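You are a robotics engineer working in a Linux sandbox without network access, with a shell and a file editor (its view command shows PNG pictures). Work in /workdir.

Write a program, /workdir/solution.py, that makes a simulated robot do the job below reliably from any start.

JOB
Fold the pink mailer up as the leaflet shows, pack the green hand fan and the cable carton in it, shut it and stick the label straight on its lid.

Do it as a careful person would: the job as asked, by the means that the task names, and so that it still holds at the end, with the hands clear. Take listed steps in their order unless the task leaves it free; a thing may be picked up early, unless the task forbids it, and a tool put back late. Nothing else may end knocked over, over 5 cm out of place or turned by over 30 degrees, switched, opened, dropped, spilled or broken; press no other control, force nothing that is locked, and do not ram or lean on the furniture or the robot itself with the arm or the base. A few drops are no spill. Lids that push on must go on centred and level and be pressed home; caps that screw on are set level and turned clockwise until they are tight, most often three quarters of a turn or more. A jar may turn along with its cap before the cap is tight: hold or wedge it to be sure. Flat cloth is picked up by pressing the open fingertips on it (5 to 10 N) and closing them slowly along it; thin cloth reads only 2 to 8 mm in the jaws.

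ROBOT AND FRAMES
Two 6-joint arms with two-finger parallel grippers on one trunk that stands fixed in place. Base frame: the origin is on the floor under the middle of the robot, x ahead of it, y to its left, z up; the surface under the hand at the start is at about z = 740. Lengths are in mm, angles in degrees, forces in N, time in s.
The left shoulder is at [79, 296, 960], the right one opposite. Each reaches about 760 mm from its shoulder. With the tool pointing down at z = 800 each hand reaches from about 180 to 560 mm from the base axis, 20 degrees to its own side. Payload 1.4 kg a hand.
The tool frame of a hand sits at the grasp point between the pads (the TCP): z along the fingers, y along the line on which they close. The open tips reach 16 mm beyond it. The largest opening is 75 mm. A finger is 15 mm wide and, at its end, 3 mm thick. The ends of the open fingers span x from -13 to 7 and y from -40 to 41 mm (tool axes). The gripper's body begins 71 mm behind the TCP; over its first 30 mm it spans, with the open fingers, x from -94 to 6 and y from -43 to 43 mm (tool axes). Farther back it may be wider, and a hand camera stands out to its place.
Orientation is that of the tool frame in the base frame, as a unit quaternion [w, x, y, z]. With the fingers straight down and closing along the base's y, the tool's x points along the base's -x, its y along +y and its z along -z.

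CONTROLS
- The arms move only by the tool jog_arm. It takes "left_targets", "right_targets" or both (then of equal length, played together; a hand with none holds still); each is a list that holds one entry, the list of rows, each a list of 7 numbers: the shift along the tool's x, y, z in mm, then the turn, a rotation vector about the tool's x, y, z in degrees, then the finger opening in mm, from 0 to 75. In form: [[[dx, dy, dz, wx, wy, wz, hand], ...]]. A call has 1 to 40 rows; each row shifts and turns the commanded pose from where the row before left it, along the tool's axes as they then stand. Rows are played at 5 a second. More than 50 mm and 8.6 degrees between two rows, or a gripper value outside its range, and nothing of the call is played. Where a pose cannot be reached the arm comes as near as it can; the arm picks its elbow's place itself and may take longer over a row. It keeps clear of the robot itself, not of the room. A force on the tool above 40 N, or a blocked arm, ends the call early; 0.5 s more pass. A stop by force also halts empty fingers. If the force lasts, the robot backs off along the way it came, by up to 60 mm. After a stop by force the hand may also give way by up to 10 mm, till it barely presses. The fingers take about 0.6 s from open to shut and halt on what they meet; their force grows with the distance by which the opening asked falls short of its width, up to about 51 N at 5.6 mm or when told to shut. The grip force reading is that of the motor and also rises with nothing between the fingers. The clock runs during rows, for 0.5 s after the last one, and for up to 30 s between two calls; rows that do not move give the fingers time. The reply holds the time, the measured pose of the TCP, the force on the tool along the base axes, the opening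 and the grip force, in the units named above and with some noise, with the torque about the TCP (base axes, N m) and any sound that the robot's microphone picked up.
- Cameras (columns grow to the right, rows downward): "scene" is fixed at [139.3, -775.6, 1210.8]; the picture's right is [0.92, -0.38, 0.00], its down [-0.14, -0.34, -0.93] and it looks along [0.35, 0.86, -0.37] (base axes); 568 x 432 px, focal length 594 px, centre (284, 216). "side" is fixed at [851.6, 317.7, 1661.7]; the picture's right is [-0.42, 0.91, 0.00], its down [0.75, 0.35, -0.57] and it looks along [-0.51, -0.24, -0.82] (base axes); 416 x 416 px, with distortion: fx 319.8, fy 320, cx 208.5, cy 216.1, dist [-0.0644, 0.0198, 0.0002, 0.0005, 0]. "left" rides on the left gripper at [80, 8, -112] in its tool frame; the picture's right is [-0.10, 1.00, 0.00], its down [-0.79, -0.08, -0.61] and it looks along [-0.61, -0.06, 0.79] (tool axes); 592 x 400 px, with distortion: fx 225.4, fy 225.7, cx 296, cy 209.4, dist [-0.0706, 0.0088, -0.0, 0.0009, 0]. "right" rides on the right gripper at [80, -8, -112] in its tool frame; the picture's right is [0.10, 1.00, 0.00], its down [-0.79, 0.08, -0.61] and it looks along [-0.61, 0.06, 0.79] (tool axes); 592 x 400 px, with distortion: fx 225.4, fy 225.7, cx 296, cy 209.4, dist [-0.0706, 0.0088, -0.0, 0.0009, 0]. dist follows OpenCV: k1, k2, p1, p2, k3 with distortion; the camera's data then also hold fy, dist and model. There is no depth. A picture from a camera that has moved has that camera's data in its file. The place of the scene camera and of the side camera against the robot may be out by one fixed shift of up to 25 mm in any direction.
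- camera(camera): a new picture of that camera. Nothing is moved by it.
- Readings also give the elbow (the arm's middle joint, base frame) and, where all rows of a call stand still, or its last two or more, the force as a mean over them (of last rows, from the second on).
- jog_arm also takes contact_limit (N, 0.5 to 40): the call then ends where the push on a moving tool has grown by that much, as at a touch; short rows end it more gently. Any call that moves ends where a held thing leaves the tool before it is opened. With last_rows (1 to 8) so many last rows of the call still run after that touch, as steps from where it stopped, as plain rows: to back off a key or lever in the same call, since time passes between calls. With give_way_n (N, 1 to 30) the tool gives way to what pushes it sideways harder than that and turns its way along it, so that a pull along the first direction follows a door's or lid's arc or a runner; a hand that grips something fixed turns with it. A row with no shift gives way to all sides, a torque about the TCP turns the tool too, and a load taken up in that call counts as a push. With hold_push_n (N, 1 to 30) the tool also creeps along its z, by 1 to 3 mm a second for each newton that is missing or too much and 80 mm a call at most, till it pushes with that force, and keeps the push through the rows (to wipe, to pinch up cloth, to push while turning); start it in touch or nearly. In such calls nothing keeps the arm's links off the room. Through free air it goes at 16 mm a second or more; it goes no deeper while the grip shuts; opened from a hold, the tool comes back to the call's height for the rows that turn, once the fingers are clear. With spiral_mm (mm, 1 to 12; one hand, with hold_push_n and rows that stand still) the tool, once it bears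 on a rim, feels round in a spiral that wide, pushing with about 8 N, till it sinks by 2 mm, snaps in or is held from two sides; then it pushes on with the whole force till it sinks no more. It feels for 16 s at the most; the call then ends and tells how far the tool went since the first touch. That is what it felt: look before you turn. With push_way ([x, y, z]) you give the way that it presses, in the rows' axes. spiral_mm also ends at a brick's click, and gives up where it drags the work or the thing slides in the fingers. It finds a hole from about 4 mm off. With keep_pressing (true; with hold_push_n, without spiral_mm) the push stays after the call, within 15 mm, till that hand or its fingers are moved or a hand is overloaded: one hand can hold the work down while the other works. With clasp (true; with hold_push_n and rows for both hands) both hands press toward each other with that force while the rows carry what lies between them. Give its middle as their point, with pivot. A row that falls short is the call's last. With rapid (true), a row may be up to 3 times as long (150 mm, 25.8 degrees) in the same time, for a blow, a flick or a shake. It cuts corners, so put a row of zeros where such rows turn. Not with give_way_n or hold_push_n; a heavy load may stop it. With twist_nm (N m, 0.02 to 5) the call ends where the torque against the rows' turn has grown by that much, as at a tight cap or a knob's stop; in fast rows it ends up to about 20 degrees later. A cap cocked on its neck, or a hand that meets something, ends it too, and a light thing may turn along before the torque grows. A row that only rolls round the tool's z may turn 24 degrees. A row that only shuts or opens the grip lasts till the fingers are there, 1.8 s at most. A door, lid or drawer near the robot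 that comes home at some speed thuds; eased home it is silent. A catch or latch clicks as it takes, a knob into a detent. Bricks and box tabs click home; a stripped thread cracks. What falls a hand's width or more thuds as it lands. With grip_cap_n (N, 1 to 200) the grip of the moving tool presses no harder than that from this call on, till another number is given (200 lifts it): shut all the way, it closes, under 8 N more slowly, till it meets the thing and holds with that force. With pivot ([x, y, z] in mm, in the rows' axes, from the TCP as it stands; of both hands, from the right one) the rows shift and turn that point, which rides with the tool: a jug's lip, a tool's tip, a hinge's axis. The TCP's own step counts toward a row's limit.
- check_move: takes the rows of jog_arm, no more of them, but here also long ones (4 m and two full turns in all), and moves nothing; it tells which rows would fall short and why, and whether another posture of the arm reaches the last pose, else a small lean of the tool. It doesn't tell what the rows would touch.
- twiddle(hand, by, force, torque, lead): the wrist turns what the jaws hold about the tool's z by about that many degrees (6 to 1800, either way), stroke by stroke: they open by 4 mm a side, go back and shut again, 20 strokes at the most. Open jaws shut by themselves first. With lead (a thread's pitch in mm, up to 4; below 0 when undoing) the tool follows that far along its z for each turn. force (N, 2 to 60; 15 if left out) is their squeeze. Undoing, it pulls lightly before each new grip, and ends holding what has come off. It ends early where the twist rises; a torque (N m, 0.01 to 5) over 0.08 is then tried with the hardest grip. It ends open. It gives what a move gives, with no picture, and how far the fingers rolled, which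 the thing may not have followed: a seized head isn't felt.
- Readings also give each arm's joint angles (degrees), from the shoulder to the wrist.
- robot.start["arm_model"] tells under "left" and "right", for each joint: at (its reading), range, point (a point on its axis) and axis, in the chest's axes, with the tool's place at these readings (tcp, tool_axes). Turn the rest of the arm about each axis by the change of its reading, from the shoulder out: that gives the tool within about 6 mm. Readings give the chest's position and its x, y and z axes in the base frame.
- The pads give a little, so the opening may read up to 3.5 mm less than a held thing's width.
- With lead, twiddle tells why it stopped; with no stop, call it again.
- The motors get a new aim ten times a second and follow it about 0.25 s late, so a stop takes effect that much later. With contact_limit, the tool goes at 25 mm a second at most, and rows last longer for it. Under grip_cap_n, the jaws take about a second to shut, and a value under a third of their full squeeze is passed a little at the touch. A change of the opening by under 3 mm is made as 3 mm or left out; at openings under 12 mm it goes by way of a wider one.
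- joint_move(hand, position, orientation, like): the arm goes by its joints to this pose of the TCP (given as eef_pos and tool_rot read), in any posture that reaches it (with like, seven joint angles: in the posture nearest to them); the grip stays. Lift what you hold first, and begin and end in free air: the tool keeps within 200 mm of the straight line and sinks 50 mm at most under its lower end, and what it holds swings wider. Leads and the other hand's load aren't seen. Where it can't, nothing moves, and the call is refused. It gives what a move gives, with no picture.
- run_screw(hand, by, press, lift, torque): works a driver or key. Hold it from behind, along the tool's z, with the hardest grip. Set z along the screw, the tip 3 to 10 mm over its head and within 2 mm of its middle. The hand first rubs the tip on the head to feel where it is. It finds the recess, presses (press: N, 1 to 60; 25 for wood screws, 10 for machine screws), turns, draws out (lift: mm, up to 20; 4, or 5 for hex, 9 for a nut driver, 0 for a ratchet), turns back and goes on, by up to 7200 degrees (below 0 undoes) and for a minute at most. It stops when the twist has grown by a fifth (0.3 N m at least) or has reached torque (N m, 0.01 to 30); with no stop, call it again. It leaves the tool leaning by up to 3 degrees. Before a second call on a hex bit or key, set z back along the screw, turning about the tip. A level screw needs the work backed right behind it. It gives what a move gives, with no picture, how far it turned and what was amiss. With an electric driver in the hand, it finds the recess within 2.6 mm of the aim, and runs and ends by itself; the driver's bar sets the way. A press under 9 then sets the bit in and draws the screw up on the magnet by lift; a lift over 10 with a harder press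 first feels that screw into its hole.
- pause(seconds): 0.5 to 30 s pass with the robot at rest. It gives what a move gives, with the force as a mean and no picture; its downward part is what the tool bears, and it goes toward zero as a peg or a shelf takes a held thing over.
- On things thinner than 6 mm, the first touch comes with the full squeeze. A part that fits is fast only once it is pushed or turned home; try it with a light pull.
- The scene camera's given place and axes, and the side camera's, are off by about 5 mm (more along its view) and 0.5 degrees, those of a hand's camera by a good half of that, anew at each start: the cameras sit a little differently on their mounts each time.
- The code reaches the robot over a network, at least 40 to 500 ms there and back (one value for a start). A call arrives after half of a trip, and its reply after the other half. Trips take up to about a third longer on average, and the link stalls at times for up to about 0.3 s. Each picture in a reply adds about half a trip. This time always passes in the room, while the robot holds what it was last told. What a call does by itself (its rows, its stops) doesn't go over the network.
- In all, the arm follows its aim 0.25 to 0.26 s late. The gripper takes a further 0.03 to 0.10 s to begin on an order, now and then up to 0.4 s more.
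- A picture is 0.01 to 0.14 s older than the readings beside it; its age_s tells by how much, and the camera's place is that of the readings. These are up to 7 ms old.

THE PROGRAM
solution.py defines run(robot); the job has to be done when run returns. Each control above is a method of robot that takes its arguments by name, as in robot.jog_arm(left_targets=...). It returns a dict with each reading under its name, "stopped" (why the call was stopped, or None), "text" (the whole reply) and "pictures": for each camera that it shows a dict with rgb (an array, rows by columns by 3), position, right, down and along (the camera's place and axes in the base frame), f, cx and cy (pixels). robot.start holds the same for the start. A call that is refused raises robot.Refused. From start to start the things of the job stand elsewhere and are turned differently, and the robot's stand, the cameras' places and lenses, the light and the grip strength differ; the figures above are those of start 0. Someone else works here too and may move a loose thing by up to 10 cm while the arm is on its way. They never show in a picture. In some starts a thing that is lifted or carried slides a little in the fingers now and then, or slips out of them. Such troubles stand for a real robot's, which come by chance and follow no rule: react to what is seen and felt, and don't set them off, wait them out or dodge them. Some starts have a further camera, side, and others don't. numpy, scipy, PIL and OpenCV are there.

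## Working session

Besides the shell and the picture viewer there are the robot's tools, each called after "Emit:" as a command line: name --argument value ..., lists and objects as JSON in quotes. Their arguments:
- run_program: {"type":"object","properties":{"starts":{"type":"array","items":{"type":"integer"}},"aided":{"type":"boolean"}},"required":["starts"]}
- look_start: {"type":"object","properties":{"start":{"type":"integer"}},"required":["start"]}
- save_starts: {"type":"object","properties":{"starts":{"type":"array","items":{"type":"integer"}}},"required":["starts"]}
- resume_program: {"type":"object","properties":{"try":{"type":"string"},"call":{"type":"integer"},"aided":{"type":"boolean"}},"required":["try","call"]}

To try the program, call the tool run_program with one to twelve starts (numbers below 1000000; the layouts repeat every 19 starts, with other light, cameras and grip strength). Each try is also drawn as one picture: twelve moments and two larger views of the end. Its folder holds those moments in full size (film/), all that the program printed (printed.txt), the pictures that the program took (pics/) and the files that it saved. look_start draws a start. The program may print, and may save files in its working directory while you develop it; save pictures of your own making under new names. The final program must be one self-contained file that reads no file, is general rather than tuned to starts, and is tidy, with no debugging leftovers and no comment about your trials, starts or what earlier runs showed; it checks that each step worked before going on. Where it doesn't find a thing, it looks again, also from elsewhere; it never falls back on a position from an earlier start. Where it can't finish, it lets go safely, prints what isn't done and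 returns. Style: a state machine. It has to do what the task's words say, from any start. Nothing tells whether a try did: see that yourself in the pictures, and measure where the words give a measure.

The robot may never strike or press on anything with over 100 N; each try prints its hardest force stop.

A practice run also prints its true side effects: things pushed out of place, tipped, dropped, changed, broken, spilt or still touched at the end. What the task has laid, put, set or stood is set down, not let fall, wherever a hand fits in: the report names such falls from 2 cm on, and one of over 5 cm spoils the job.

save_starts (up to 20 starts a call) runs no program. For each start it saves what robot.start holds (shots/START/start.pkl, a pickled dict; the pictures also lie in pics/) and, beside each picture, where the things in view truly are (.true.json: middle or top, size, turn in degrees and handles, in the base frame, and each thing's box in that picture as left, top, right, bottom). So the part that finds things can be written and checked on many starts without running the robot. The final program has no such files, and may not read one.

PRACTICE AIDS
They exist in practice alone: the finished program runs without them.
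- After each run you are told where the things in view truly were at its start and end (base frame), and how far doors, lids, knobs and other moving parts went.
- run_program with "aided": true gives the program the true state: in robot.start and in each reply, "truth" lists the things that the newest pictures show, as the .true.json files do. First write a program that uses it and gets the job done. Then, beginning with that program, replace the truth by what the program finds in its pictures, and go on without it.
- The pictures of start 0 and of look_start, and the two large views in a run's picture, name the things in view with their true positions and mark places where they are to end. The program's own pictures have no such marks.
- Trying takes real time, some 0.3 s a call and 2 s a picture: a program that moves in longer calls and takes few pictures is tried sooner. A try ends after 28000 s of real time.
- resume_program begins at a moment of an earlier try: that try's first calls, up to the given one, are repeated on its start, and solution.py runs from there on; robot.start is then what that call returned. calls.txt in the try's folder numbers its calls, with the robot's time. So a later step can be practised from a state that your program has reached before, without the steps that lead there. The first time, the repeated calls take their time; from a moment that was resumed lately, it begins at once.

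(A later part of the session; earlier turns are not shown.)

Emit:
run_program --starts '[0,3,6,7,12,15]' --aided true

```text
start 0: the program ran to its end; ended at 604 s after 354 calls; force stops 0; side effects: none; picture: runs/092_start0/film.png
truly, at the start (base frame, mm): pink mailer middle [327.0, -46.0, 741.0], turned -95.0 degrees; green hand fan middle [279.0, 425.0, 761.0], turned 143.0 degrees; pink mailer inside top [331.0, -46.0, 743.0], turned -95.0 degrees; cable carton middle [506.0, 403.0, 749.0], turned -171.0 degrees; label middle [492.0, -310.0, 815.0], turned -108.0 degrees; pink mailer front wall middle [228.0, -37.0, 741.0], turned to 0.0 degrees (shut 90.0, open 0.0); pink mailer left front ear middle [242.0, 100.0, 741.0], turned to -0.0 degrees (shut 90.0, open 0.0); pink mailer right front ear middle [217.0, -174.0, 741.0], turned to -0.0 degrees (shut 90.0, open 0.0); pink mailer left inner wall middle [348.0, 185.0, 741.0], turned to 0.0 degrees (shut 90.0, open 0.0); pink mailer left outer wall middle [341.0, 104.0, 741.0], turned to 0.0 degrees (shut 90.0, open 0.0); pink mailer back wall middle [425.0, -55.0, 741.0], turned to -0.0 degrees (shut 90.0, open 0.0); pink mailer right outer wall middle [313.0, -196.0, 741.0], turned to -0.0 degrees (shut 90.0, open 0.0); pink mailer left wall top middle [345.0, 145.0, 741.0], turned to 0.0 degrees (shut 90.0, open 0.0); pink mailer right wall top middle [309.0, -237.0, 741.0], turned to 0.0 degrees (shut 90.0, open 0.0); pink mailer left back ear middle [437.0, 82.0, 741.0], turned to 0.0 degrees (shut 90.0, open 0.0); pink mailer right back ear middle [411.0, -192.0, 741.0], turned to 0.0 degrees (shut 90.0, open 0.0)
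truly, at the end (base frame, mm): pink mailer middle [361.0, 43.0, 741.0], turned -95.0 degrees; green hand fan middle [227.0, 418.0, 761.0], turned 0.0 degrees; pink mailer inside top [365.0, 42.0, 743.0], turned -95.0 degrees; cable carton middle [506.0, 403.0, 749.0], turned -171.0 degrees; label middle [492.0, -310.0, 815.0], turned -108.0 degrees; pink mailer right inner wall middle [347.0, -130.0, 799.0], turned to 61.5 degrees (shut 90.0, open 0.0); pink mailer left lid wing middle [436.0, 165.0, 877.0], turned to 22.7 degrees (shut 90.0, open 0.0); pink mailer right lid wing middle [426.0, -93.0, 876.0], turned to 0.4 degrees (shut 90.0, open 0.0); pink mailer right wall top middle [346.0, -145.0, 763.0], turned to 40.9 degrees (shut 90.0, open 0.0); pink mailer right front ear middle [302.0, -77.0, 783.0], turned to 59.7 degrees (shut 90.0, open 0.0); pink mailer left wall top middle [376.0, 234.0, 742.0], turned to 0.6 degrees (shut 90.0, open 0.0); pink mailer left inner wall middle [380.0, 274.0, 742.0], turned to 0.1 degrees (shut 90.0, open 0.0); pink mailer right outer wall middle [349.0, -107.0, 751.0], turned to 14.4 degrees (shut 90.0, open 0.0); pink mailer right back ear middle [390.0, -73.0, 780.0], turned to 83.9 degrees (shut 90.0, open 0.0); pink mailer left back ear middle [444.0, 173.0, 777.0], turned to -14.7 degrees (shut 90.0, open 0.0); pink mailer left outer wall middle [373.0, 193.0, 741.0], turned to -0.0 degrees (shut 90.0, open 0.0)
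truly, parts that move: pink mailer front wall turns from 90 (shut) to 0 (open) degrees: 0 at the start, 0 to 147.9 on the way, 77.3 at the end; pink mailer left front ear turns from 90 (shut) to 0 (open) degrees: -0 at the start, -27.2 to -0 on the way, -10.7 at the end; pink mailer right front ear turns from 90 (shut) to 0 (open) degrees: -0 at the start, -27.2 to 152.1 on the way, 59.7 at the end; pink mailer left inner wall turns from 90 (shut) to 0 (open) degrees: 0 at the start, 0 to 0.2 on the way, 0.1 at the end; pink mailer left outer wall turns from 90 (shut) to 0 (open) degrees: 0 at the start, -0.1 to 0.9 on the way, -0 at the end; pink mailer back wall turns from 90 (shut) to 0 (open) degrees: -0 at the start, -1.3 to 150.1 on the way, 85.2 at the end; pink mailer right outer wall turns from 90 (shut) to 0 (open) degrees: -0 at the start, -0.1 to 90.3 on the way, 14.4 at the end; pink mailer left wall top turns from 90 (shut) to 0 (open) degrees: 0 at the start, 0 to 0.7 on the way, 0.6 at the end
roll_right_side roll_right_side t=603 6 troubles

start 3: the program ran to its end; ended at 533 s after 338 calls; force stops 0; side effects: none; picture: runs/092_start3/film.png
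truly, at the start (base frame, mm): pink mailer middle [410.0, 41.0, 742.0], turned -82.0 degrees; green hand fan middle [330.0, 285.0, 764.0], turned -86.0 degrees; pink mailer inside top [414.0, 42.0, 743.0], turned -82.0 degrees; cable carton middle [520.0, 351.0, 749.0], turned -24.0 degrees; label middle [479.0, -373.0, 815.0], turned -54.0 degrees; pink mailer front wall middle [312.0, 26.0, 741.0], turned to 0.0 degrees (shut 90.0, open 0.0); pink mailer right front ear middle [334.0, -110.0, 741.0], turned to 0.0 degrees (shut 90.0, open 0.0); pink mailer left front ear middle [293.0, 163.0, 741.0], turned to -0.0 degrees (shut 90.0, open 0.0); pink mailer left outer wall middle [388.0, 190.0, 741.0], turned to -0.0 degrees (shut 90.0, open 0.0); pink mailer left wall top middle [382.0, 231.0, 741.0], turned to -0.0 degrees (shut 90.0, open 0.0); pink mailer right outer wall middle [432.0, -108.0, 742.0], turned to -0.0 degrees (shut 90.0, open 0.0); pink mailer left inner wall middle [376.0, 271.0, 741.0], turned to -0.0 degrees (shut 90.0, open 0.0); pink mailer right wall top middle [438.0, -149.0, 742.0], turned to 0.0 degrees (shut 90.0, open 0.0); pink mailer right inner wall middle [444.0, -189.0, 742.0], turned to 0.0 degrees (shut 90.0, open 0.0); pink mailer left back ear middle [486.0, 192.0, 742.0], turned to -0.0 degrees (shut 90.0, open 0.0); pink mailer back wall middle [508.0, 56.0, 742.0], turned to -0.0 degrees (shut 90.0, open 0.0)
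truly, at the end (base frame, mm): pink mailer middle [363.0, 71.0, 741.0], turned -97.0 degrees; green hand fan middle [453.0, 519.0, 761.0], turned -91.0 degrees; pink mailer inside top [367.0, 71.0, 743.0], turned -97.0 degrees; cable carton middle [614.0, 456.0, 749.0], turned 59.0 degrees; label middle [479.0, -373.0, 815.0], turned -54.0 degrees; pink mailer left lid wing middle [442.0, 190.0, 877.0], turned to 24.2 degrees (shut 90.0, open 0.0); pink mailer left front ear middle [308.0, 217.0, 776.0], turned to -7.1 degrees (shut 90.0, open 0.0); pink mailer right inner wall middle [342.0, -100.0, 799.0], turned to 67.8 degrees (shut 90.0, open 0.0); pink mailer right wall top middle [341.0, -115.0, 764.0], turned to 34.9 degrees (shut 90.0, open 0.0); pink mailer left outer wall middle [382.0, 221.0, 741.0], turned to -0.0 degrees (shut 90.0, open 0.0); pink mailer left back ear middle [452.0, 198.0, 777.0], turned to -15.0 degrees (shut 90.0, open 0.0); pink mailer left wall top middle [387.0, 262.0, 742.0], turned to 0.5 degrees (shut 90.0, open 0.0); pink mailer right lid wing middle [422.0, -67.0, 876.0], turned to 0.3 degrees (shut 90.0, open 0.0); pink mailer left inner wall middle [391.0, 302.0, 742.0], turned to -0.0 degrees (shut 90.0, open 0.0); pink mailer right outer wall middle [345.0, -77.0, 752.0], turned to 15.6 degrees (shut 90.0, open 0.0); pink mailer right front ear middle [303.0, -46.0, 782.0], turned to 59.8 degrees (shut 90.0, open 0.0)
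truly, parts that move: pink mailer front wall turns from 90 (shut) to 0 (open) degrees: 0 at the start, 0 to 145.6 on the way, 85.7 at the end; pink mailer right front ear turns from 90 (shut) to 0 (open) degrees: 0 at the start, -20.7 to 151.2 on the way, 59.8 at the end; pink mailer left front ear turns from 90 (shut) to 0 (open) degrees: -0 at the start, -20.7 to 0.1 on the way, -7.1 at the end; pink mailer left outer wall turns from 90 (shut) to 0 (open) degrees: -0 at the start, -0 to 0.9 on the way, -0 at the end; pink mailer left wall top turns from 90 (shut) to 0 (open) degrees: -0 at the start, -0 to 0.6 on the way, 0.5 at the end; pink mailer right outer wall turns from 90 (shut) to 0 (open) degrees: -0 at the start, -0.1 to 90.3 on the way, 15.6 at the end; pink mailer left inner wall turns from 90 (shut) to 0 (open) degrees: -0 at the start, -0 to -0 on the way, -0 at the end; pink mailer right wall top turns from 90 (shut) to 0 (open) degrees: 0 at the start, 0 to 65 on the way, 34.9 at the end
roll_right_side roll_right_side t=532 6 troubles

start 6: the program ran to its end; ended at 585 s after 385 calls; force stops 0; side effects: none; picture: runs/092_start6/film.png
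truly, at the start (base frame, mm): pink mailer middle [430.0, -28.0, 741.0], turned -84.0 degrees; green hand fan middle [728.0, 237.0, 761.0], turned 166.0 degrees; pink mailer inside top [434.0, -28.0, 743.0], turned -84.0 degrees; cable carton middle [593.0, 243.0, 749.0], turned -65.0 degrees; label middle [632.0, -412.0, 815.0], turned -70.0 degrees; pink mailer right front ear middle [346.0, -175.0, 741.0], turned to -0.0 degrees (shut 90.0, open 0.0); pink mailer front wall middle [331.0, -38.0, 741.0], turned to 0.0 degrees (shut 90.0, open 0.0); pink mailer right outer wall middle [444.0, -179.0, 741.0], turned to -0.0 degrees (shut 90.0, open 0.0); pink mailer right wall top middle [448.0, -219.0, 741.0], turned to 0.0 degrees (shut 90.0, open 0.0); pink mailer right inner wall middle [452.0, -259.0, 741.0], turned to 0.0 degrees (shut 90.0, open 0.0); pink mailer left front ear middle [319.0, 99.0, 741.0], turned to -0.0 degrees (shut 90.0, open 0.0); pink mailer right back ear middle [540.0, -156.0, 741.0], turned to 0.0 degrees (shut 90.0, open 0.0); pink mailer back wall middle [528.0, -19.0, 741.0], turned to -0.0 degrees (shut 90.0, open 0.0); pink mailer left outer wall middle [415.0, 122.0, 741.0], turned to 0.0 degrees (shut 90.0, open 0.0); pink mailer left wall top middle [411.0, 163.0, 741.0], turned to 0.0 degrees (shut 90.0, open 0.0); pink mailer left back ear middle [514.0, 118.0, 741.0], turned to 0.0 degrees (shut 90.0, open 0.0)
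truly, at the end (base frame, mm): pink mailer middle [372.0, 0.0, 741.0], turned -94.0 degrees; green hand fan middle [525.0, 477.0, 761.0], turned -90.0 degrees; pink mailer inside top [376.0, 0.0, 743.0], turned -94.0 degrees; cable carton middle [584.0, 380.0, 749.0], turned 0.0 degrees; label middle [632.0, -412.0, 815.0], turned -70.0 degrees; pink mailer right inner wall middle [360.0, -171.0, 800.0], turned to 67.0 degrees (shut 90.0, open 0.0); pink mailer right wall top middle [358.0, -187.0, 765.0], turned to 36.1 degrees (shut 90.0, open 0.0); pink mailer left lid wing middle [465.0, 123.0, 875.0], turned to 18.5 degrees (shut 90.0, open 0.0); pink mailer right lid wing middle [455.0, -136.0, 873.0], turned to 0.1 degrees (shut 90.0, open 0.0); pink mailer right front ear middle [317.0, -120.0, 782.0], turned to 59.8 degrees (shut 90.0, open 0.0); pink mailer left wall top middle [385.0, 192.0, 742.0], turned to 0.5 degrees (shut 90.0, open 0.0); pink mailer left inner wall middle [388.0, 232.0, 742.0], turned to 0.1 degrees (shut 90.0, open 0.0); pink mailer right outer wall middle [361.0, -149.0, 752.0], turned to 15.8 degrees (shut 90.0, open 0.0); pink mailer right back ear middle [407.0, -118.0, 783.0], turned to 78.6 degrees (shut 90.0, open 0.0); pink mailer left front ear middle [308.0, 142.0, 776.0], turned to -9.7 degrees (shut 90.0, open 0.0); pink mailer left outer wall middle [382.0, 151.0, 741.0], turned to -0.0 degrees (shut 90.0, open 0.0)
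truly, parts that move: pink mailer right front ear turns from 90 (shut) to 0 (open) degrees: -0 at the start, -25.6 to 150.5 on the way, 59.8 at the end; pink mailer front wall turns from 90 (shut) to 0 (open) degrees: 0 at the start, 0 to 147.4 on the way, 77.8 at the end; pink mailer right outer wall turns from 90 (shut) to 0 (open) degrees: -0 at the start, -0.1 to 90.3 on the way, 15.8 at the end; pink mailer right wall top turns from 90 (shut) to 0 (open) degrees: 0 at the start, 0 to 68.5 on the way, 36.1 at the end; pink mailer right inner wall turns from 90 (shut) to 0 (open) degrees: 0 at the start, 0 to 115.1 on the way, 67 at the end; pink mailer left front ear turns from 90 (shut) to 0 (open) degrees: -0 at the start, -25.6 to 0.1 on the way, -9.7 at the end; pink mailer right back ear turns from 90 (shut) to 0 (open) degrees: 0 at the start, -37 to 155 on the way, 78.6 at the end; pink mailer back wall turns from 90 (shut) to 0 (open) degrees: -0 at the start, -1.2 to 150.7 on the way, 76.5 at the end
roll_right_side roll_right_side t=584 6 troubles

start 7: the program ran to its end; ended at 642 s after 332 calls; force stops 0; side effects: none; picture: runs/092_start7/film.png
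truly, at the start (base frame, mm): pink mailer middle [357.0, -175.0, 741.0], turned -103.0 degrees; green hand fan middle [465.0, 271.0, 761.0], turned 48.0 degrees; pink mailer inside top [361.0, -176.0, 743.0], turned -103.0 degrees; cable carton middle [546.0, 35.0, 749.0], turned 129.0 degrees; label middle [486.0, -446.0, 815.0], turned -113.0 degrees; pink mailer right outer wall middle [322.0, -321.0, 741.0], turned to -0.0 degrees (shut 90.0, open 0.0); pink mailer right back ear middle [420.0, -331.0, 741.0], turned to 0.0 degrees (shut 90.0, open 0.0); pink mailer back wall middle [454.0, -198.0, 741.0], turned to -0.0 degrees (shut 90.0, open 0.0); pink mailer right wall top middle [312.0, -361.0, 741.0], turned to 0.0 degrees (shut 90.0, open 0.0); pink mailer right front ear middle [230.0, -286.0, 741.0], turned to -0.0 degrees (shut 90.0, open 0.0); pink mailer front wall middle [261.0, -152.0, 741.0], turned to 0.0 degrees (shut 90.0, open 0.0); pink mailer right inner wall middle [303.0, -400.0, 741.0], turned to 0.0 degrees (shut 90.0, open 0.0); pink mailer right lid wing middle [518.0, -347.0, 741.0], turned to 0.0 degrees (shut 90.0, open 0.0); pink mailer lid middle [548.0, -220.0, 741.0], turned to -0.0 degrees (shut 90.0, open 0.0); pink mailer left back ear middle [484.0, -63.0, 741.0], turned to 0.0 degrees (shut 90.0, open 0.0); label feeder middle [516.0, -459.0, 777.0], turned -113.0 degrees
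truly, at the end (base frame, mm): pink mailer middle [371.0, 8.0, 741.0], turned -90.0 degrees; green hand fan middle [493.0, 375.0, 761.0], turned -1.0 degrees; pink mailer inside top [375.0, 8.0, 743.0], turned -90.0 degrees; cable carton middle [614.0, 397.0, 749.0], turned -120.0 degrees; label middle [486.0, -446.0, 815.0], turned -113.0 degrees; pink mailer left lid wing middle [447.0, 136.0, 876.0], turned to 23.4 degrees (shut 90.0, open 0.0); pink mailer right wall top middle [371.0, -180.0, 760.0], turned to 63.4 degrees (shut 90.0, open 0.0); pink mailer right lid wing middle [457.0, -123.0, 874.0], turned to 0.1 degrees (shut 90.0, open 0.0); pink mailer right inner wall middle [371.0, -145.0, 755.0], turned to 117.9 degrees (shut 90.0, open 0.0); pink mailer left wall top middle [372.0, 200.0, 742.0], turned to 0.8 degrees (shut 90.0, open 0.0); pink mailer left inner wall middle [372.0, 240.0, 742.0], turned to -0.0 degrees (shut 90.0, open 0.0); pink mailer right back ear middle [412.0, -108.0, 782.0], turned to 78.6 degrees (shut 90.0, open 0.0); pink mailer right front ear middle [330.0, -108.0, 781.0], turned to 77.3 degrees (shut 90.0, open 0.0); pink mailer right outer wall middle [371.0, -142.0, 749.0], turned to 11.4 degrees (shut 90.0, open 0.0); pink mailer left front ear middle [300.0, 145.0, 776.0], turned to -9.8 degrees (shut 90.0, open 0.0); pink mailer left back ear middle [447.0, 144.0, 776.0], turned to -14.4 degrees (shut 90.0, open 0.0)
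truly, parts that move: pink mailer right outer wall turns from 90 (shut) to 0 (open) degrees: -0 at the start, -0.1 to 90.3 on the way, 11.4 at the end; pink mailer right back ear turns from 90 (shut) to 0 (open) degrees: 0 at the start, -33.5 to 153.1 on the way, 78.6 at the end; pink mailer back wall turns from 90 (shut) to 0 (open) degrees: -0 at the start, -1.2 to 149.8 on the way, 86.4 at the end; pink mailer right wall top turns from 90 (shut) to 0 (open) degrees: 0 at the start, 0 to 75.8 on the way, 63.4 at the end; pink mailer right front ear turns from 90 (shut) to 0 (open) degrees: -0 at the start, -25.3 to 150.3 on the way, 77.3 at the end; pink mailer front wall turns from 90 (shut) to 0 (open) degrees: 0 at the start, 0 to 147.3 on the way, 84.1 at the end; pink mailer right inner wall turns from 90 (shut) to 0 (open) degrees: 0 at the start, 0 to 118.7 on the way, 117.9 at the end; pink mailer right lid wing turns from 90 (shut) to 0 (open) degrees: 0 at the start, 0 to 0.2 on the way, 0.1 at the end
roll_right_side roll_right_side t=640 4 troubles

start 12: the program ran to its end; ended at 807 s after 414 calls; force stops 0; side effects: none; picture: runs/092_start12/film.png
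truly, at the start (base frame, mm): pink mailer middle [358.0, -121.0, 741.0], turned -89.0 degrees; green hand fan middle [324.0, 396.0, 761.0], turned -133.0 degrees; pink mailer inside top [362.0, -121.0, 743.0], turned -89.0 degrees; cable carton middle [487.0, 158.0, 749.0], turned 4.0 degrees; label middle [503.0, -381.0, 815.0], turned -66.0 degrees; pink mailer right outer wall middle [361.0, -272.0, 741.0], turned to -0.0 degrees (shut 90.0, open 0.0); pink mailer right front ear middle [263.0, -260.0, 741.0], turned to -0.0 degrees (shut 90.0, open 0.0); pink mailer right wall top middle [362.0, -313.0, 741.0], turned to 0.0 degrees (shut 90.0, open 0.0); pink mailer front wall middle [259.0, -123.0, 741.0], turned to 0.0 degrees (shut 90.0, open 0.0); pink mailer right back ear middle [458.0, -256.0, 741.0], turned to 0.0 degrees (shut 90.0, open 0.0); pink mailer right inner wall middle [363.0, -353.0, 741.0], turned to 0.0 degrees (shut 90.0, open 0.0); pink mailer back wall middle [457.0, -119.0, 741.0], turned to -0.0 degrees (shut 90.0, open 0.0); pink mailer left front ear middle [257.0, 15.0, 741.0], turned to -0.0 degrees (shut 90.0, open 0.0); pink mailer left inner wall middle [353.0, 111.0, 741.0], turned to 0.0 degrees (shut 90.0, open 0.0); pink mailer left wall top middle [354.0, 71.0, 741.0], turned to 0.0 degrees (shut 90.0, open 0.0); pink mailer left outer wall middle [355.0, 30.0, 741.0], turned to 0.0 degrees (shut 90.0, open 0.0)
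truly, at the end (base frame, mm): label middle [357.0, 143.0, 816.0], turned -80.0 degrees; pink mailer left wall top middle [335.0, 253.0, 817.0], turned to 87.5 degrees (shut 90.0, open 0.0); pink mailer right wall top middle [376.0, 37.0, 817.0], turned to 79.2 degrees (shut 90.0, open 0.0); pink mailer left outer wall middle [334.0, 257.0, 779.0], turned to 89.6 degrees (shut 90.0, open 0.0); pink mailer right outer wall middle [377.0, 34.0, 779.0], turned to 89.7 degrees (shut 90.0, open 0.0); pink mailer left lid wing middle [338.0, 245.0, 786.0], turned to 91.2 degrees (shut 90.0, open 0.0); pink mailer left inner wall middle [335.0, 250.0, 780.0], turned to 92.0 degrees (shut 90.0, open 0.0); pink mailer right lid wing middle [376.0, 45.0, 786.0], turned to 90.4 degrees (shut 90.0, open 0.0); pink mailer right inner wall middle [375.0, 41.0, 781.0], turned to 100.2 degrees (shut 90.0, open 0.0); pink mailer lid middle [356.0, 145.0, 814.0], turned to 91.2 degrees (shut 90.0, open 0.0); pink mailer back wall middle [415.0, 157.0, 779.0], turned to 91.0 degrees (shut 90.0, open 0.0); pink mailer tuck flap middle [298.0, 134.0, 778.0], turned to 88.5 degrees (shut 90.0, open 0.0); pink mailer front wall middle [295.0, 134.0, 779.0], turned to 89.3 degrees (shut 90.0, open 0.0); label feeder middle [533.0, -368.0, 777.0], turned -66.0 degrees; mailer leaflet middle [785.0, 21.0, 873.0], turned -92.0 degrees
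truly, parts that move: pink mailer right outer wall turns from 90 (shut) to 0 (open) degrees: -0 at the start, -0.1 to 90.7 on the way, 89.7 at the end; pink mailer right front ear turns from 90 (shut) to 0 (open) degrees: -0 at the start, -23.8 to 153.8 on the way, 89.7 at the end; pink mailer right wall top turns from 90 (shut) to 0 (open) degrees: 0 at the start, 0 to 80.5 on the way, 79.2 at the end; pink mailer front wall turns from 90 (shut) to 0 (open) degrees: 0 at the start, 0 to 146.7 on the way, 89.3 at the end; pink mailer right back ear turns from 90 (shut) to 0 (open) degrees: 0 at the start, -32.3 to 154.5 on the way, 89.7 at the end; pink mailer right inner wall turns from 90 (shut) to 0 (open) degrees: 0 at the start, 0 to 110.8 on the way, 100.2 at the end; pink mailer back wall turns from 90 (shut) to 0 (open) degrees: -0 at the start, -1.2 to 149.5 on the way, 91 at the end; pink mailer left front ear turns from 90 (shut) to 0 (open) degrees: -0 at the start, -23.8 to 154.7 on the way, 89.5 at the end
stick_label stick_label t=806 4 troubles

start 15: the program ran to its end; ended at 1023 s after 408 calls; force stops 0; side effects: none; picture: runs/092_start15/film.png
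truly, at the start (base frame, mm): pink mailer middle [427.0, -104.0, 741.0], turned -97.0 degrees; green hand fan middle [533.0, 200.0, 761.0], turned -5.0 degrees; pink mailer inside top [431.0, -105.0, 743.0], turned -97.0 degrees; cable carton middle [346.0, 206.0, 749.0], turned -7.0 degrees; label middle [650.0, -397.0, 815.0], turned -119.0 degrees; pink mailer left front ear middle [347.0, 44.0, 741.0], turned to -0.0 degrees (shut 90.0, open 0.0); pink mailer left wall top middle [450.0, 86.0, 741.0], turned to 0.0 degrees (shut 90.0, open 0.0); pink mailer left outer wall middle [445.0, 46.0, 741.0], turned to -0.0 degrees (shut 90.0, open 0.0); pink mailer right front ear middle [314.0, -229.0, 741.0], turned to -0.0 degrees (shut 90.0, open 0.0); pink mailer left inner wall middle [455.0, 126.0, 741.0], turned to 0.0 degrees (shut 90.0, open 0.0); pink mailer right outer wall middle [409.0, -254.0, 741.0], turned to -0.0 degrees (shut 90.0, open 0.0); pink mailer right wall top middle [404.0, -295.0, 741.0], turned to 0.0 degrees (shut 90.0, open 0.0); pink mailer front wall middle [329.0, -92.0, 741.0], turned to 0.0 degrees (shut 90.0, open 0.0); pink mailer right inner wall middle [399.0, -335.0, 741.0], turned to 0.0 degrees (shut 90.0, open 0.0); pink mailer right back ear middle [508.0, -253.0, 741.0], turned to 0.0 degrees (shut 90.0, open 0.0); pink mailer left back ear middle [541.0, 21.0, 741.0], turned to 0.0 degrees (shut 90.0, open 0.0)
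truly, at the end (base frame, mm): label middle [373.0, 15.0, 817.0], turned -90.0 degrees; pink mailer left wall top middle [372.0, 127.0, 817.0], turned to 87.7 degrees (shut 90.0, open 0.0); pink mailer right wall top middle [372.0, -93.0, 817.0], turned to 83.4 degrees (shut 90.0, open 0.0); pink mailer left outer wall middle [372.0, 130.0, 779.0], turned to 89.6 degrees (shut 90.0, open 0.0); pink mailer right outer wall middle [372.0, -97.0, 779.0], turned to 89.7 degrees (shut 90.0, open 0.0); pink mailer left lid wing middle [373.0, 118.0, 787.0], turned to 92.2 degrees (shut 90.0, open 0.0); pink mailer left inner wall middle [372.0, 123.0, 780.0], turned to 91.8 degrees (shut 90.0, open 0.0); pink mailer right inner wall middle [372.0, -90.0, 780.0], turned to 96.0 degrees (shut 90.0, open 0.0); pink mailer right lid wing middle [373.0, -84.0, 787.0], turned to 93.4 degrees (shut 90.0, open 0.0); pink mailer lid middle [372.0, 17.0, 815.0], turned to 90.3 degrees (shut 90.0, open 0.0); pink mailer tuck flap middle [313.0, 17.0, 780.0], turned to 89.4 degrees (shut 90.0, open 0.0); pink mailer front wall middle [310.0, 17.0, 779.0], turned to 89.3 degrees (shut 90.0, open 0.0); pink mailer back wall middle [433.0, 17.0, 779.0], turned to 91.0 degrees (shut 90.0, open 0.0); label feeder middle [678.0, -413.0, 777.0], turned -119.0 degrees
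truly, parts that move: pink mailer left front ear turns from 90 (shut) to 0 (open) degrees: -0 at the start, -22.4 to 157.6 on the way, 89.5 at the end; pink mailer left wall top turns from 90 (shut) to 0 (open) degrees: 0 at the start, 0 to 89.4 on the way, 87.7 at the end; pink mailer left outer wall turns from 90 (shut) to 0 (open) degrees: -0 at the start, -0.1 to 90.3 on the way, 89.6 at the end; pink mailer right front ear turns from 90 (shut) to 0 (open) degrees: -0 at the start, -22.4 to 149.1 on the way, 90 at the end; pink mailer left inner wall turns from 90 (shut) to 0 (open) degrees: 0 at the start, 0 to 107.5 on the way, 91.8 at the end; pink mailer right outer wall turns from 90 (shut) to 0 (open) degrees: -0 at the start, -0.1 to 90.3 on the way, 89.7 at the end; pink mailer right wall top turns from 90 (shut) to 0 (open) degrees: 0 at the start, 0 to 85 on the way, 83.4 at the end; pink mailer front wall turns from 90 (shut) to 0 (open) degrees: 0 at the start, 0 to 146.2 on the way, 89.3 at the end
done press_label t=1020 1 troubles
```

```bash
cd /workdir; for s in 15 12; do echo "--- $s"; sed -n '/== raise_back/,$p' runs/092_start$s/dev.txt | grep -v '^ease' | cut -c1-175; done
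```

```text
--- 15
#102 == raise_back_wall t=208 front=22/23 Lwin=23/23 box[337.  15.   1.] err[-0.6 -5.2 -0.4]
#128 check back=29/29 lid=0/2 Lwin=25/24 box[324.  16.   0.] err[-1.6 -5.9  0.3]
#128 == crease_back_wall t=264 front=22/23 back=29/29 Lwin=25/24 box[324.  16.   0.] err[-1.6 -5.9  0.3]
  weak 134 le13/25
  weak 137 sc179/185 si212/270 le12/24
  weak 145 sc99/106 si138/235 le90/99
#145 check back=89/89 lid=1/2 Lbe=-18/-18 Rbe=-15/-18 box[323.  16.   1.] err[-3.  -5.9 -0.3]
#145 == crease_front_wall t=311 front=23/23 back=89/89 Lbe=-18/-18 Lwin=23/24 Rbe=-15/-18 box[323.  16.   1.] err[-3.  -5.9 -0.3]
  weak 158 sc142/154 si160/245 ri110/116 le94/106
#170 check front=86/86 Lfe=-6/-9 Rfe=-9/-9 box[370.  15.  -1.] err[-3.6 -6.   0.4]
#170 == fold_right_ears t=365 front=86/86 back=85/86 Lfe=-6/-9 Lbe=-18/-18? Lwin=23/24? Rfe=-9/-9 Rbe=-18/-18 box[370.  15.  -1.] err[-3.6 -6.   0.4]
#182 check Rfe=78/78 front=81/80 box[370.  15.  -1.] err[-2.6 -3.2  0.3]
#189 check Rbe=81/81 back=75/77 box[370.  15.  -1.] err[-2.7 -3.   0.3]
#189 == right_walls t=417 front=80/79 back=75/77 Lfe=-8/-8 Lbe=-18/-18 Lwin=24/24? Rfe=79/78 Rbe=81/81 box[370.  15.  -1.] err[-2.7 -3.   0.3]
#199 check front=84/86 back=85/87 box[370.  15.  -1.] err[-2.1 -2.6  0.2]
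#199 == roll_right_side t=453 front=84/86 back=85/87 Lfe=-6/-8 Lbe=-18/-17 Lwin=24/24 Rfe=79/78? Rbe=82/81 box[370.  15.  -1.] err[-2.1 -2.6  0.2]
  weak 209 sc148/159 si114/210 ri200/229
#209 check Rtop=17/15 Rinn=2/4 box[371.  16.  -1.] err[-3.8 -4.7  0.6]
  NOTE 220 ['heard: click, click']
#220 == flatten_wing t=516 Lfe=-6/-8 Lbe=-18/-17 Lwin=24/24? box[371.  16.   0.] err[-1.8 -4.8 -0.9]
#230 check Lwin=-1/-3 box[371.  16.   0.] err[-3.9 -6.8 -0.7]
#230 == fold_left_ears t=540 Lfe=-8/-8 Lbe=-19/-17 box[371.  16.   0.] err[-3.9 -6.8 -0.7]
#237 check Lfe=83/82 box[371.  16.   0.] err[-2.4 -6.  -0.7]
#244 check Lbe=81/80 box[371.  16.   0.] err[-3.2 -5.8 -0.6]
#244 == roll_left_side t=577 Lfe=83/81 Lbe=81/80 box[371.  16.   0.] err[-3.2 -5.8 -0.6]
#254 check Ltop=12/13 Linn=1/1 box[371.  11.  -1.] err[-3.3 -3.8  0.3]
  NOTE 261 ['heard: click, click']
#265 == pack t=640 box[371.  11.  -1.] err[-2.5 -4.5  0.3]
sight fan 0.79 [-6.  -0.5]
  put fan[-3. -5. 24.] yaw178 tilt4 [368.0, 6.0, 764.0]
sight carton 0.67 [ 0. -2.]
  put carton[-1. 52. 40.] yaw0 tilt4 [370.0, 63.0, 780.0]
#292 == fold_wings t=710 box[371.  11.   0.] err[-4.2 -5.3 -0.6]
  weak 299 ri66/99
  weak 304 sc197/202 si140/247 ri117/135
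#304 check Rwin=97/47 lid=6/2 box[371.  16.  -1.] err[-2.7 -3.9  0.6]
  VISION Rwin 97 is 47
fold_wings: the right wing fold stands at 47 degrees
  at 304 ['state', 'fold_wings', 'check', 'check', 'views', 'view'] w 2.4 0.0
#308 trouble lid=6/2 Rwin=47/47 box[372.  16.  -1.] err[-3.7 -3.9  0.6]
#316 recovered lid=5/2 Rwin=48/47 box[372.  16.  -1.] err[-3.9 -4.   0.3]
#316 == fold_wings t=764 lid=5/2 Rwin=48/47 box[372.  16.  -1.] err[-3.9 -4.   0.3]
  weak 328 sc191/199 si150/249 ri164/166
#328 check Rwin=92/93 lid=-1/-6 box[372.  16.  -1.] err[-2.7 -3.3  0.3]
#341 check Lwin=91/92 lid=-1/-5 box[373.  16.   0.] err[-2.7 -5.6 -0.5]
#342 == bend_tuck t=847 lid=-1/-5? Lwin=91/92 Rwin=93/93 box[373.  16.   0.] err[-2.7 -5.6 -0.5]
#354 check tuck=41/39 lid=-0/-1 box[373.  16.   0.] err[-3.1 -5.5 -0.8]
#354 == shut_lid t=880 tuck=41/39 Lwin=92/92 Rwin=95/93 box[373.  16.   0.] err[-3.1 -5.5 -0.8]
  weak 371 sc183/190 si169/269 le169/173
#371 check lid=87/90 tuck=88/89 box[373.  17.   0.] err[-3.9 -6.6 -0.1]
#371 == peel_label t=917 box[373.  17.   0.] err[-3.9 -6.6 -0.1]
grip (32, 0) [369.1  10.4] 0
label 63 [-2.7  0.4  1.9] [-0.1 -0.8  0.5]
#381 == stick_label t=946 box[373.  17.   0.] err[-4.2 -5.5 -0.1]
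  weak 383 ri62/129
  weak 387 sc206/213 si327/351 le152/167 ri66/129
#396 == press_label t=977 box[373.  17.   0.] err[-4.5 -4.9  0. ]?
#408 end box[373.  17.   0.] err[-5.1 -4.8  0.1]?
fan?[-3. -5. 24.] yaw179 tilt0 carton?[-3. 51. 44.] yaw0 tilt0 label[ 0. -2. 77.] yaw-90 tilt1
--- 12
#93 == raise_back_wall t=147 front=20/21 Lwin=23/23 box[334.  13.  -1.] err[-11.2  -1.    0.4]
  weak 106 sc207/228 si177/285 le118/147
#106 check back=28/28 lid=-0/2 Lwin=24/24 box[332.  14.   1.] err[-10.9  -2.   -0.3]
#106 == crease_back_wall t=172 front=20/21 back=28/28 Lwin=24/24 box[332.  14.   1.] err[-10.9  -2.   -0.3]
  weak 112 le14/31
  weak 115 sc132/277 si239/339 le14/33
#123 check back=87/87 lid=1/1 Lbe=-15/-14 Rbe=-15/-14 box[331.  14.   1.] err[-11.3  -1.7  -0.2]
#123 == crease_front_wall t=212 front=20/21 back=87/87 Lbe=-15/-14 Lwin=23/24 Rbe=-15/-14 box[331.  14.   1.] err[-11.3  -1.7  -0.2]
#148 check front=85/86 Lfe=-10/-9 Rfe=-9/-9 box[379.  72.   0.] err[-11.9  -3.8  -0.2]
#148 == fold_right_ears t=257 front=85/86 back=83/84 Lfe=-10/-9 Lbe=-15/-14? Lwin=23/24? Rfe=-9/-9 Rbe=-14/-14 box[379.  72.   0.] err[-11.9  -3.8  -0.2]
#160 check Rfe=78/79 front=78/79 box[378.  72.   0.] err[-11.7  -1.9  -0.4]
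#167 check Rbe=79/79 back=74/75 box[378.  72.   0.] err[-11.3  -1.8  -0.6]
#167 == right_walls t=301 front=77/78 back=74/75 Lfe=-9/-9 Lbe=-14/-14 Lwin=24/24? Rfe=78/79 Rbe=79/79 box[378.  72.   0.] err[-11.3  -1.8  -0.6]
#177 check front=84/86 back=86/87 box[378.  72.   0.] err[-10.9  -0.4  -0.5]
#177 == roll_right_side t=332 front=84/86 back=86/87 Lfe=-9/-9 Lbe=-13/-14 Lwin=25/24 Rfe=78/79? Rbe=79/79 box[378.  72.   0.] err[-10.9  -0.4  -0.5]
#187 check Rtop=15/14 Rinn=0/3 box[378.  72.   0.] err[-11.7  -1.2  -0.4]
  NOTE 198 ['heard: click, click']
#198 == flatten_wing t=385 Lfe=-7/-9 Lbe=-13/-14 Lwin=25/23? box[378.  72.   0.] err[-10.3  -2.3  -0.7]
#208 check Lwin=-3/-3 box[378.  72.   0.] err[-14.5  -3.6  -0.6]
#208 == fold_left_ears t=406 Lfe=-9/-9 Lbe=-15/-14 box[378.  72.   0.] err[-14.5  -3.6  -0.6]
#215 check Lfe=79/79 box[378.  72.   0.] err[-13.2  -2.8  -0.6]
#222 check Lbe=83/82 box[377.  72.   0.] err[-12.5  -3.   -0.1]
#222 == roll_left_side t=436 Lfe=79/79 Lbe=83/82 box[377.  72.   0.] err[-12.5  -3.   -0.1]
  weak 232 sc121/196 si219/259 le143/154
#232 check Ltop=13/11 Linn=0/2 box[377.  68.   0.] err[-12.9  -2.7  -0.3]
  NOTE 241 ['heard: click, click']
#245 == pack t=492 box[377.  67.   0.] err[-11.6  -2.2  -0.1]
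sight fan 0.83 [-4.5  2. ]
  put fan[ 0.  0. 24.] yaw-180 tilt2 [377.0, 67.0, 764.0]
sight carton 0.92 [-12.5   8. ]
  put carton[ 2. 53. 40.] yaw-2 tilt4 [379.0, 120.0, 780.0]
#272 == fold_wings t=558 box[377.  67.   0.] err[-12.7  -1.8  -0.3]
  weak 279 ri48/75
#284 check Rwin=90/91 lid=-0/-5 box[380.  67.   0.] err[-11.5  -0.4  -0.6]
  weak 292 le34/37
  weak 297 sc65/95 si143/152 le93/100
#297 check Lwin=91/92 lid=0/-6 box[381.  67.  -1.] err[-12.7  -2.9   0.3]
#298 == bend_tuck t=627 lid=0/-6? Lwin=91/92 Rwin=90/91 box[381.  67.   0.] err[-12.7  -2.9  -0.7]
#310 check tuck=41/39 lid=1/-1 box[381.  67.  -1.] err[-12.4  -3.1  -0.3]
#310 == shut_lid t=657 tuck=41/39 Lwin=91/92 Rwin=92/91 box[381.  67.  -1.] err[-12.4  -3.1  -0.3]
#327 check lid=87/91 tuck=88/88 box[381.  67.  -1.] err[-12.6  -4.2   0.1]
#327 == peel_label t=686 box[381.  67.  -1.] err[-12.6  -4.2   0.1]
grip (32, -12) [368.4  62.8] -1
label 61 [-3.1  1.8  1.8] [-0.1 -1.   4. ]
#337 == stick_label t=711 box[380.  67.  -1.] err[-12.2  -3.1   0.2]
  weak 339 ri134/202
  NOTE 347 ['right hand out of reach, approached as far as the arm can: row 11 (row 11: the arm would meet the other arm; short by 4.0 mm and 0.0 degrees)']
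stick_label: the move was stopped: out of reach
  at 347 ['state', 'stick_label', 'follow', 'play'] w 0.0 10.1
#351 trouble box[380.  67.  -1.] err[-10.7  -0.4   0.1]?
#359 recovered box[380.  67.  -1.] err[-27.2  55.8   8.4]?
#359 == stick_label t=740 box[380.  67.  -1.] err[-27.2  55.8   8.4]?
  NOTE 360 ['right hand out of reach, approached as far as the arm can: row 25 (row 25: the arm would meet the other arm; short by 8.0 mm and 2.0 degrees)']
stick_label: the move was stopped: out of reach
  at 360 ['state', 'stick_label', 'travel', 'play'] w 0.0 0.0
#364 trouble box[380.  67.  -1.] err[-27.2  55.8   8.4]?
#372 recovered box[380.  67.  -1.] err[-26.9  55.5   8.4]?
#372 == stick_label t=755 box[380.  67.  -1.] err[-26.9  55.5   8.4]?
  NOTE 382 ['right hand out of reach, approached as far as the arm can: row 6 (row 6: the arm would meet the other arm; short by 4.0 mm and 0.0 degrees)']
stick_label: the move was stopped: out of reach
  at 382 ['state', 'stick_label', 'follow', 'play'] w 0.0 10.1
#386 trouble box[380.  67.  -1.] err[-27.3  57.2   8.6]?
#394 recovered box[380.  67.  -1.] err[-36.2  74.   11.4]?
#394 == stick_label t=784 box[380.  67.  -1.] err[-36.2  74.   11.4]?
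  NOTE 402 ['left hand out of reach, approached as far as the arm can: row 3 (row 3: the arm would meet the other arm; short by 24.0 mm and 2.0 degrees)']
stick_label: the move was stopped: out of reach
  at 402 ['state', 'stick_label', 'goto', 'travel', 'play'] w 0.0 0.0
#406 trouble box[380.  67.  -1.] err[-36.   76.6  11.7]?
#414 recovered box[380.  67.  -1.] err[-35.9  74.6  11.5]?
#414 end box[380.  67.  -1.] err[-35.9  74.6  11.5]?
fan?[-0.  2. 24.] yaw-180 tilt4 carton?[ 1. 54. 40.] yaw-1 tilt4 label[-24.  76.  76.] yaw-79 tilt2
```

```bash
cd /workdir; for s in 0 7; do echo "--- $s"; sed -n '/== fold_right_ears/,$p' runs/092_start$s/dev.txt | grep -v '^ease' | head -24 | cut -c1-190; done; for s in 3 6; do echo "--- $s"; sed -n '/== right_walls/,$p' runs/092_start$s/dev.txt | grep -v '^ease' | head -12 | cut -c1-190; done;
```

```text
--- 0
#142 == fold_right_ears t=251 front=85/86 back=83/84 Lfe=-11/-11 Lbe=-15/-15? Lwin=23/22? Rfe=-11/-11 Rbe=-15/-15 box[360.  50.   0.] err[ 3.5 -1.2 -0.1]
#154 check Rfe=77/78 front=80/80 box[360.  50.   0.] err[ 4.4 -0.4 -0.2]
  weak 156 ri7/125
#164 check Rbe=-13/-14 back=72/74 box[358.  50.  -1.] err[ 1.8 -0.8  0.2]
fold_right_ears: the right back ear fold stands at -13 degrees
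  at 164 ['state', 'fold_right_ears', 'fold_ears', 'check', 'check', 'views', 'view'] w 0.0 0.0
#168 trouble front=80/81? back=72/74? lid=3/1? Lfe=-10/-11 Lbe=-14/-15 Lwin=23/22? Rfe=77/78 Rbe=-13/-14 box[358.  50.  -1.] err[ 1.8 -0.8  0.2]
#176 recovered front=80/81? back=73/74? Lfe=-10/-11 Lbe=-14/-15 Lwin=23/22 Rfe=77/78 Rbe=-13/-14? box[358.  50.  -1.] err[ 2.7 -1.   0.1]
#176 == fold_right_ears t=306 front=80/81? back=73/74? Lfe=-10/-11 Lbe=-14/-15 Lwin=23/22 Rfe=77/78 Rbe=-13/-14? box[358.  50.  -1.] err[ 2.7 -1.   0.1]
#187 check Rbe=81/60 back=67/71 box[357.  50.  -1.] err[ 2.9 -0.8  0. ]
  VISION Rbe 81 is 60
fold_right_ears: the right back ear fold stands at 60 degrees
  at 187 ['state', 'fold_right_ears', 'fold_ears', 'check', 'check', 'views', 'view'] w 0.0 0.0
#191 trouble front=81/81? back=67/71? lid=7/1? Lfe=-10/-11 Lbe=-14/-15 Lwin=24/22? Rfe=77/78 Rbe=60/60 Rwin=-4/0 box[357.  50.  -1.] err[ 2.9 -0.8  0. ]
#199 recovered front=81/81? back=68/71? lid=6/1? Lfe=-10/-11 Lbe=-13/-15? Lwin=24/22 Rfe=77/78 Rbe=61/60 Rwin=-4/0 box[357.  50.  -1.] err[ 3.8 -0.9 -0. ]
#199 == fold_right_ears t=339 front=81/81? back=68/71? lid=6/1? Lfe=-10/-11 Lbe=-13/-15? Lwin=24/22 Rfe=77/78 Rbe=61/60 Rwin=-4/0 box[357.  50.  -1.] err[ 3.8 -0.9 -0. ]
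#210 check Rbe=85/84 back=68/71 box[357.  50.  -1.] err[ 4.3 -1.1  0. ]
#210 == right_walls t=359 front=80/81 back=68/71 lid=6/1? Lfe=-10/-11 Lbe=-14/-15 Lwin=24/22? Rfe=77/78 Rbe=85/84 box[357.  50.  -1.] err[ 4.3 -1.1  0. ]
#220 check front=87/87 back=84/85 box[357.  50.  -1.] err[ 7.3 -0.4 -0.1]
#220 == roll_right_side t=390 front=87/87 back=84/85 Lfe=-11/-11 Lbe=-14/-15 Lwin=23/22 Rfe=77/78? Rbe=85/84 box[357.  50.  -1.] err[ 7.3 -0.4 -0.1]
#230 check Rtop=15/7 Rinn=5/14 box[358.  50.  -1.] err[ 4.  -0.7  0.1]
  VISION Rtop 15 is 7
  VISION Rinn 5 is 14
  weak 240 ri64/137
--- 7
#144 == fold_right_ears t=276 front=85/86 back=84/84 Lfe=-9/-10 Lbe=-15/-15? Lwin=24/24? Rfe=-10/-10 Rbe=-15/-15 box[372.   9.   0.] err[-5.6  0.2 -0.5]
#156 check Rfe=77/78 front=79/80 box[372.   9.   0.] err[-5.6  1.9 -0.5]
#163 check Rbe=79/79 back=74/76 box[371.   9.   0.] err[-4.   2.2 -0.5]
#163 == right_walls t=323 front=78/79 back=74/76 Lfe=-10/-10 Lbe=-14/-15 Lwin=24/24? Rfe=77/78 Rbe=79/79 box[371.   9.   0.] err[-4.   2.2 -0.5]
#173 check front=87/86 back=86/86 box[371.   9.   0.] err[-3.5  2.4 -0.5]
#173 == roll_right_side t=359 front=87/86 back=86/86 Lfe=-10/-10 Lbe=-15/-15 Lwin=25/24 Rfe=77/78? Rbe=80/79 box[371.   9.   0.] err[-3.5  2.4 -0.5]
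#183 check Rtop=16/13 Rinn=-2/1 box[371.   9.   0.] err[-4.3  1.6 -0.5]
  weak 193 ri52/128
  weak 196 sc145/169 si176/197 ri60/139
roll_right_side: the tabs of the right side wall have not clicked
  at 197 ['state', 'roll_right_side', 'roll_side', 'do', 'follow', 'play'] w 0.0 0.0
#201 trouble front=83/83? back=82/86? Lfe=-10/-10 Lbe=-16/-15 Lwin=25/24? Rfe=90/81 Rbe=90/81 Rout=86/50 Rtop=86/39 Rinn=94/64 box[372.   9.   0.] err[-2.   4.2 -0.1]
#209 recovered front=83/83? back=82/86? Lfe=-10/-10 Lbe=-14/-15 Lwin=25/24 Rfe=89/81 Rbe=90/81 Rout=83/50 Rtop=86/39 Rinn=94/64 box[372.   9.   0.] err[-4.6  2.4 -0.4]
#209 == roll_right_side t=429 front=83/83? back=82/86? Lfe=-10/-10 Lbe=-14/-15 Lwin=25/24 Rfe=89/81 Rbe=90/81 Rout=83/50 Rtop=86/39 Rinn=94/64 box[372.   9.   0.] err[-4.6  2.4 -0.4]
  weak 211 le118/181
  weak 214 ri32/71
  weak 217 sc170/190 si195/232 ri32/80
#225 check Rtop=79/39 Rinn=13/64 box[372.   9.   0.] err[-5.2  2.7 -0.7]
  VISION Rbe 90 is 81
  VISION Rout 76 is 50
  VISION Rtop 79 is 39
  VISION Rinn 13 is 64
  weak 235 ri84/135
roll_right_side: the tabs of the right side wall have not clicked
--- 3
#213 == right_walls t=347 front=75/75 back=71/73 Lfe=-7/-7 Lbe=-15/-15 Lwin=23/24? Rfe=78/77 Rbe=80/80 box[364.  79.  -3.] err[-3.8  0.6  1.3]
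#223 check front=86/85 back=86/87 box[364.  79.  -3.] err[-0.8  1.1  0.9]
#223 == roll_right_side t=378 front=86/85 back=86/87 Lfe=-7/-7 Lbe=-15/-15 Lwin=25/24 Rfe=78/77? Rbe=80/80 box[364.  79.  -3.] err[-0.8  1.1  0.9]
#233 check Rtop=16/14 Rinn=4/7 box[364.  79.  -2.] err[-2.1  0.9  0. ]
  weak 243 ri61/137
  weak 246 sc136/193 si232/246 ri62/142
roll_right_side: the tabs of the right side wall have not clicked
  at 247 ['state', 'roll_right_side', 'roll_side', 'do', 'follow', 'play'] w 0.0 0.0
#251 trouble front=82/82? back=85/87? Lfe=-7/-7 Lbe=-15/-15 Lwin=23/24? Rfe=88/82 Rbe=88/82 Rout=87/50 Rtop=86/36 Rinn=94/67 box[364.  79.  -2.] err[-0.3  2.2  0.4]
  weak 259 sc83/126 si212/275 ri157/229 le190/209
#259 recovered front=83/82? back=85/87? Lfe=-7/-7 Lbe=-16/-15 Lwin=24/24 Rfe=85/82 Rbe=86/82 Rout=85/50 Rtop=86/36 Rinn=94/67 box[364.  79.  -2.] err[-2.2  0.8  0.3]
#259 == roll_right_side t=439 front=83/82? back=85/87? Lfe=-7/-7 Lbe=-16/-15 Lwin=24/24 Rfe=85/82 Rbe=86/82 Rout=85/50 Rtop=86/36 Rinn=94/67 box[364.  79.  -2.] err[-2.2  0.8  0.3]
--- 6
#243 == right_walls t=374 front=79/80 back=74/75 Lfe=-10/-10 Lbe=-16/-16 Lwin=24/23? Rfe=78/77 Rbe=79/79 box[366.   8.   0.] err[-0.4  2.5  0.3]
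#253 check front=84/86 back=86/87 box[366.   8.   1.] err[-1.   3.4 -0.7]
#253 == roll_right_side t=406 front=84/86 back=86/87 Lfe=-9/-10 Lbe=-17/-16 Lwin=24/23 Rfe=78/77? Rbe=79/79 box[366.   8.   1.] err[-1.   3.4 -0.7]
#263 check Rtop=15/14 Rinn=3/3 box[366.   9.   1.] err[-0.9  1.8 -0.5]
  weak 273 ri51/126
  weak 276 sc181/188 si141/219 ri48/129
roll_right_side: the tabs of the right side wall have not clicked
  at 277 ['state', 'roll_right_side', 'roll_side', 'do', 'follow', 'play'] w 0.0 0.0
#281 trouble front=85/83? back=84/87? Lfe=-10/-10 Lbe=-19/-16 Lwin=24/23? Rfe=90/81 Rbe=90/81 Rout=87/50 Rtop=86/37 Rinn=94/65 box[366.   9.   1.] err[ 2.2  2.4 -0. ]
  weak 289 sc118/149 si158/273 ri146/209 le211/233
#289 recovered front=83/83? back=83/87? Lfe=-10/-10 Lbe=-19/-16 Lwin=24/23 Rfe=89/81 Rbe=89/81 Rout=83/50 Rtop=86/37 Rinn=94/65 box[366.   9.   1.] err[ 0.7  1.3 -0.3]
#289 == roll_right_side t=468 front=83/83? back=83/87? Lfe=-10/-10 Lbe=-19/-16 Lwin=24/23 Rfe=89/81 Rbe=89/81 Rout=83/50 Rtop=86/37 Rinn=94/65 box[366.   9.   1.] err[ 0.7  1.3 -0.3]
```

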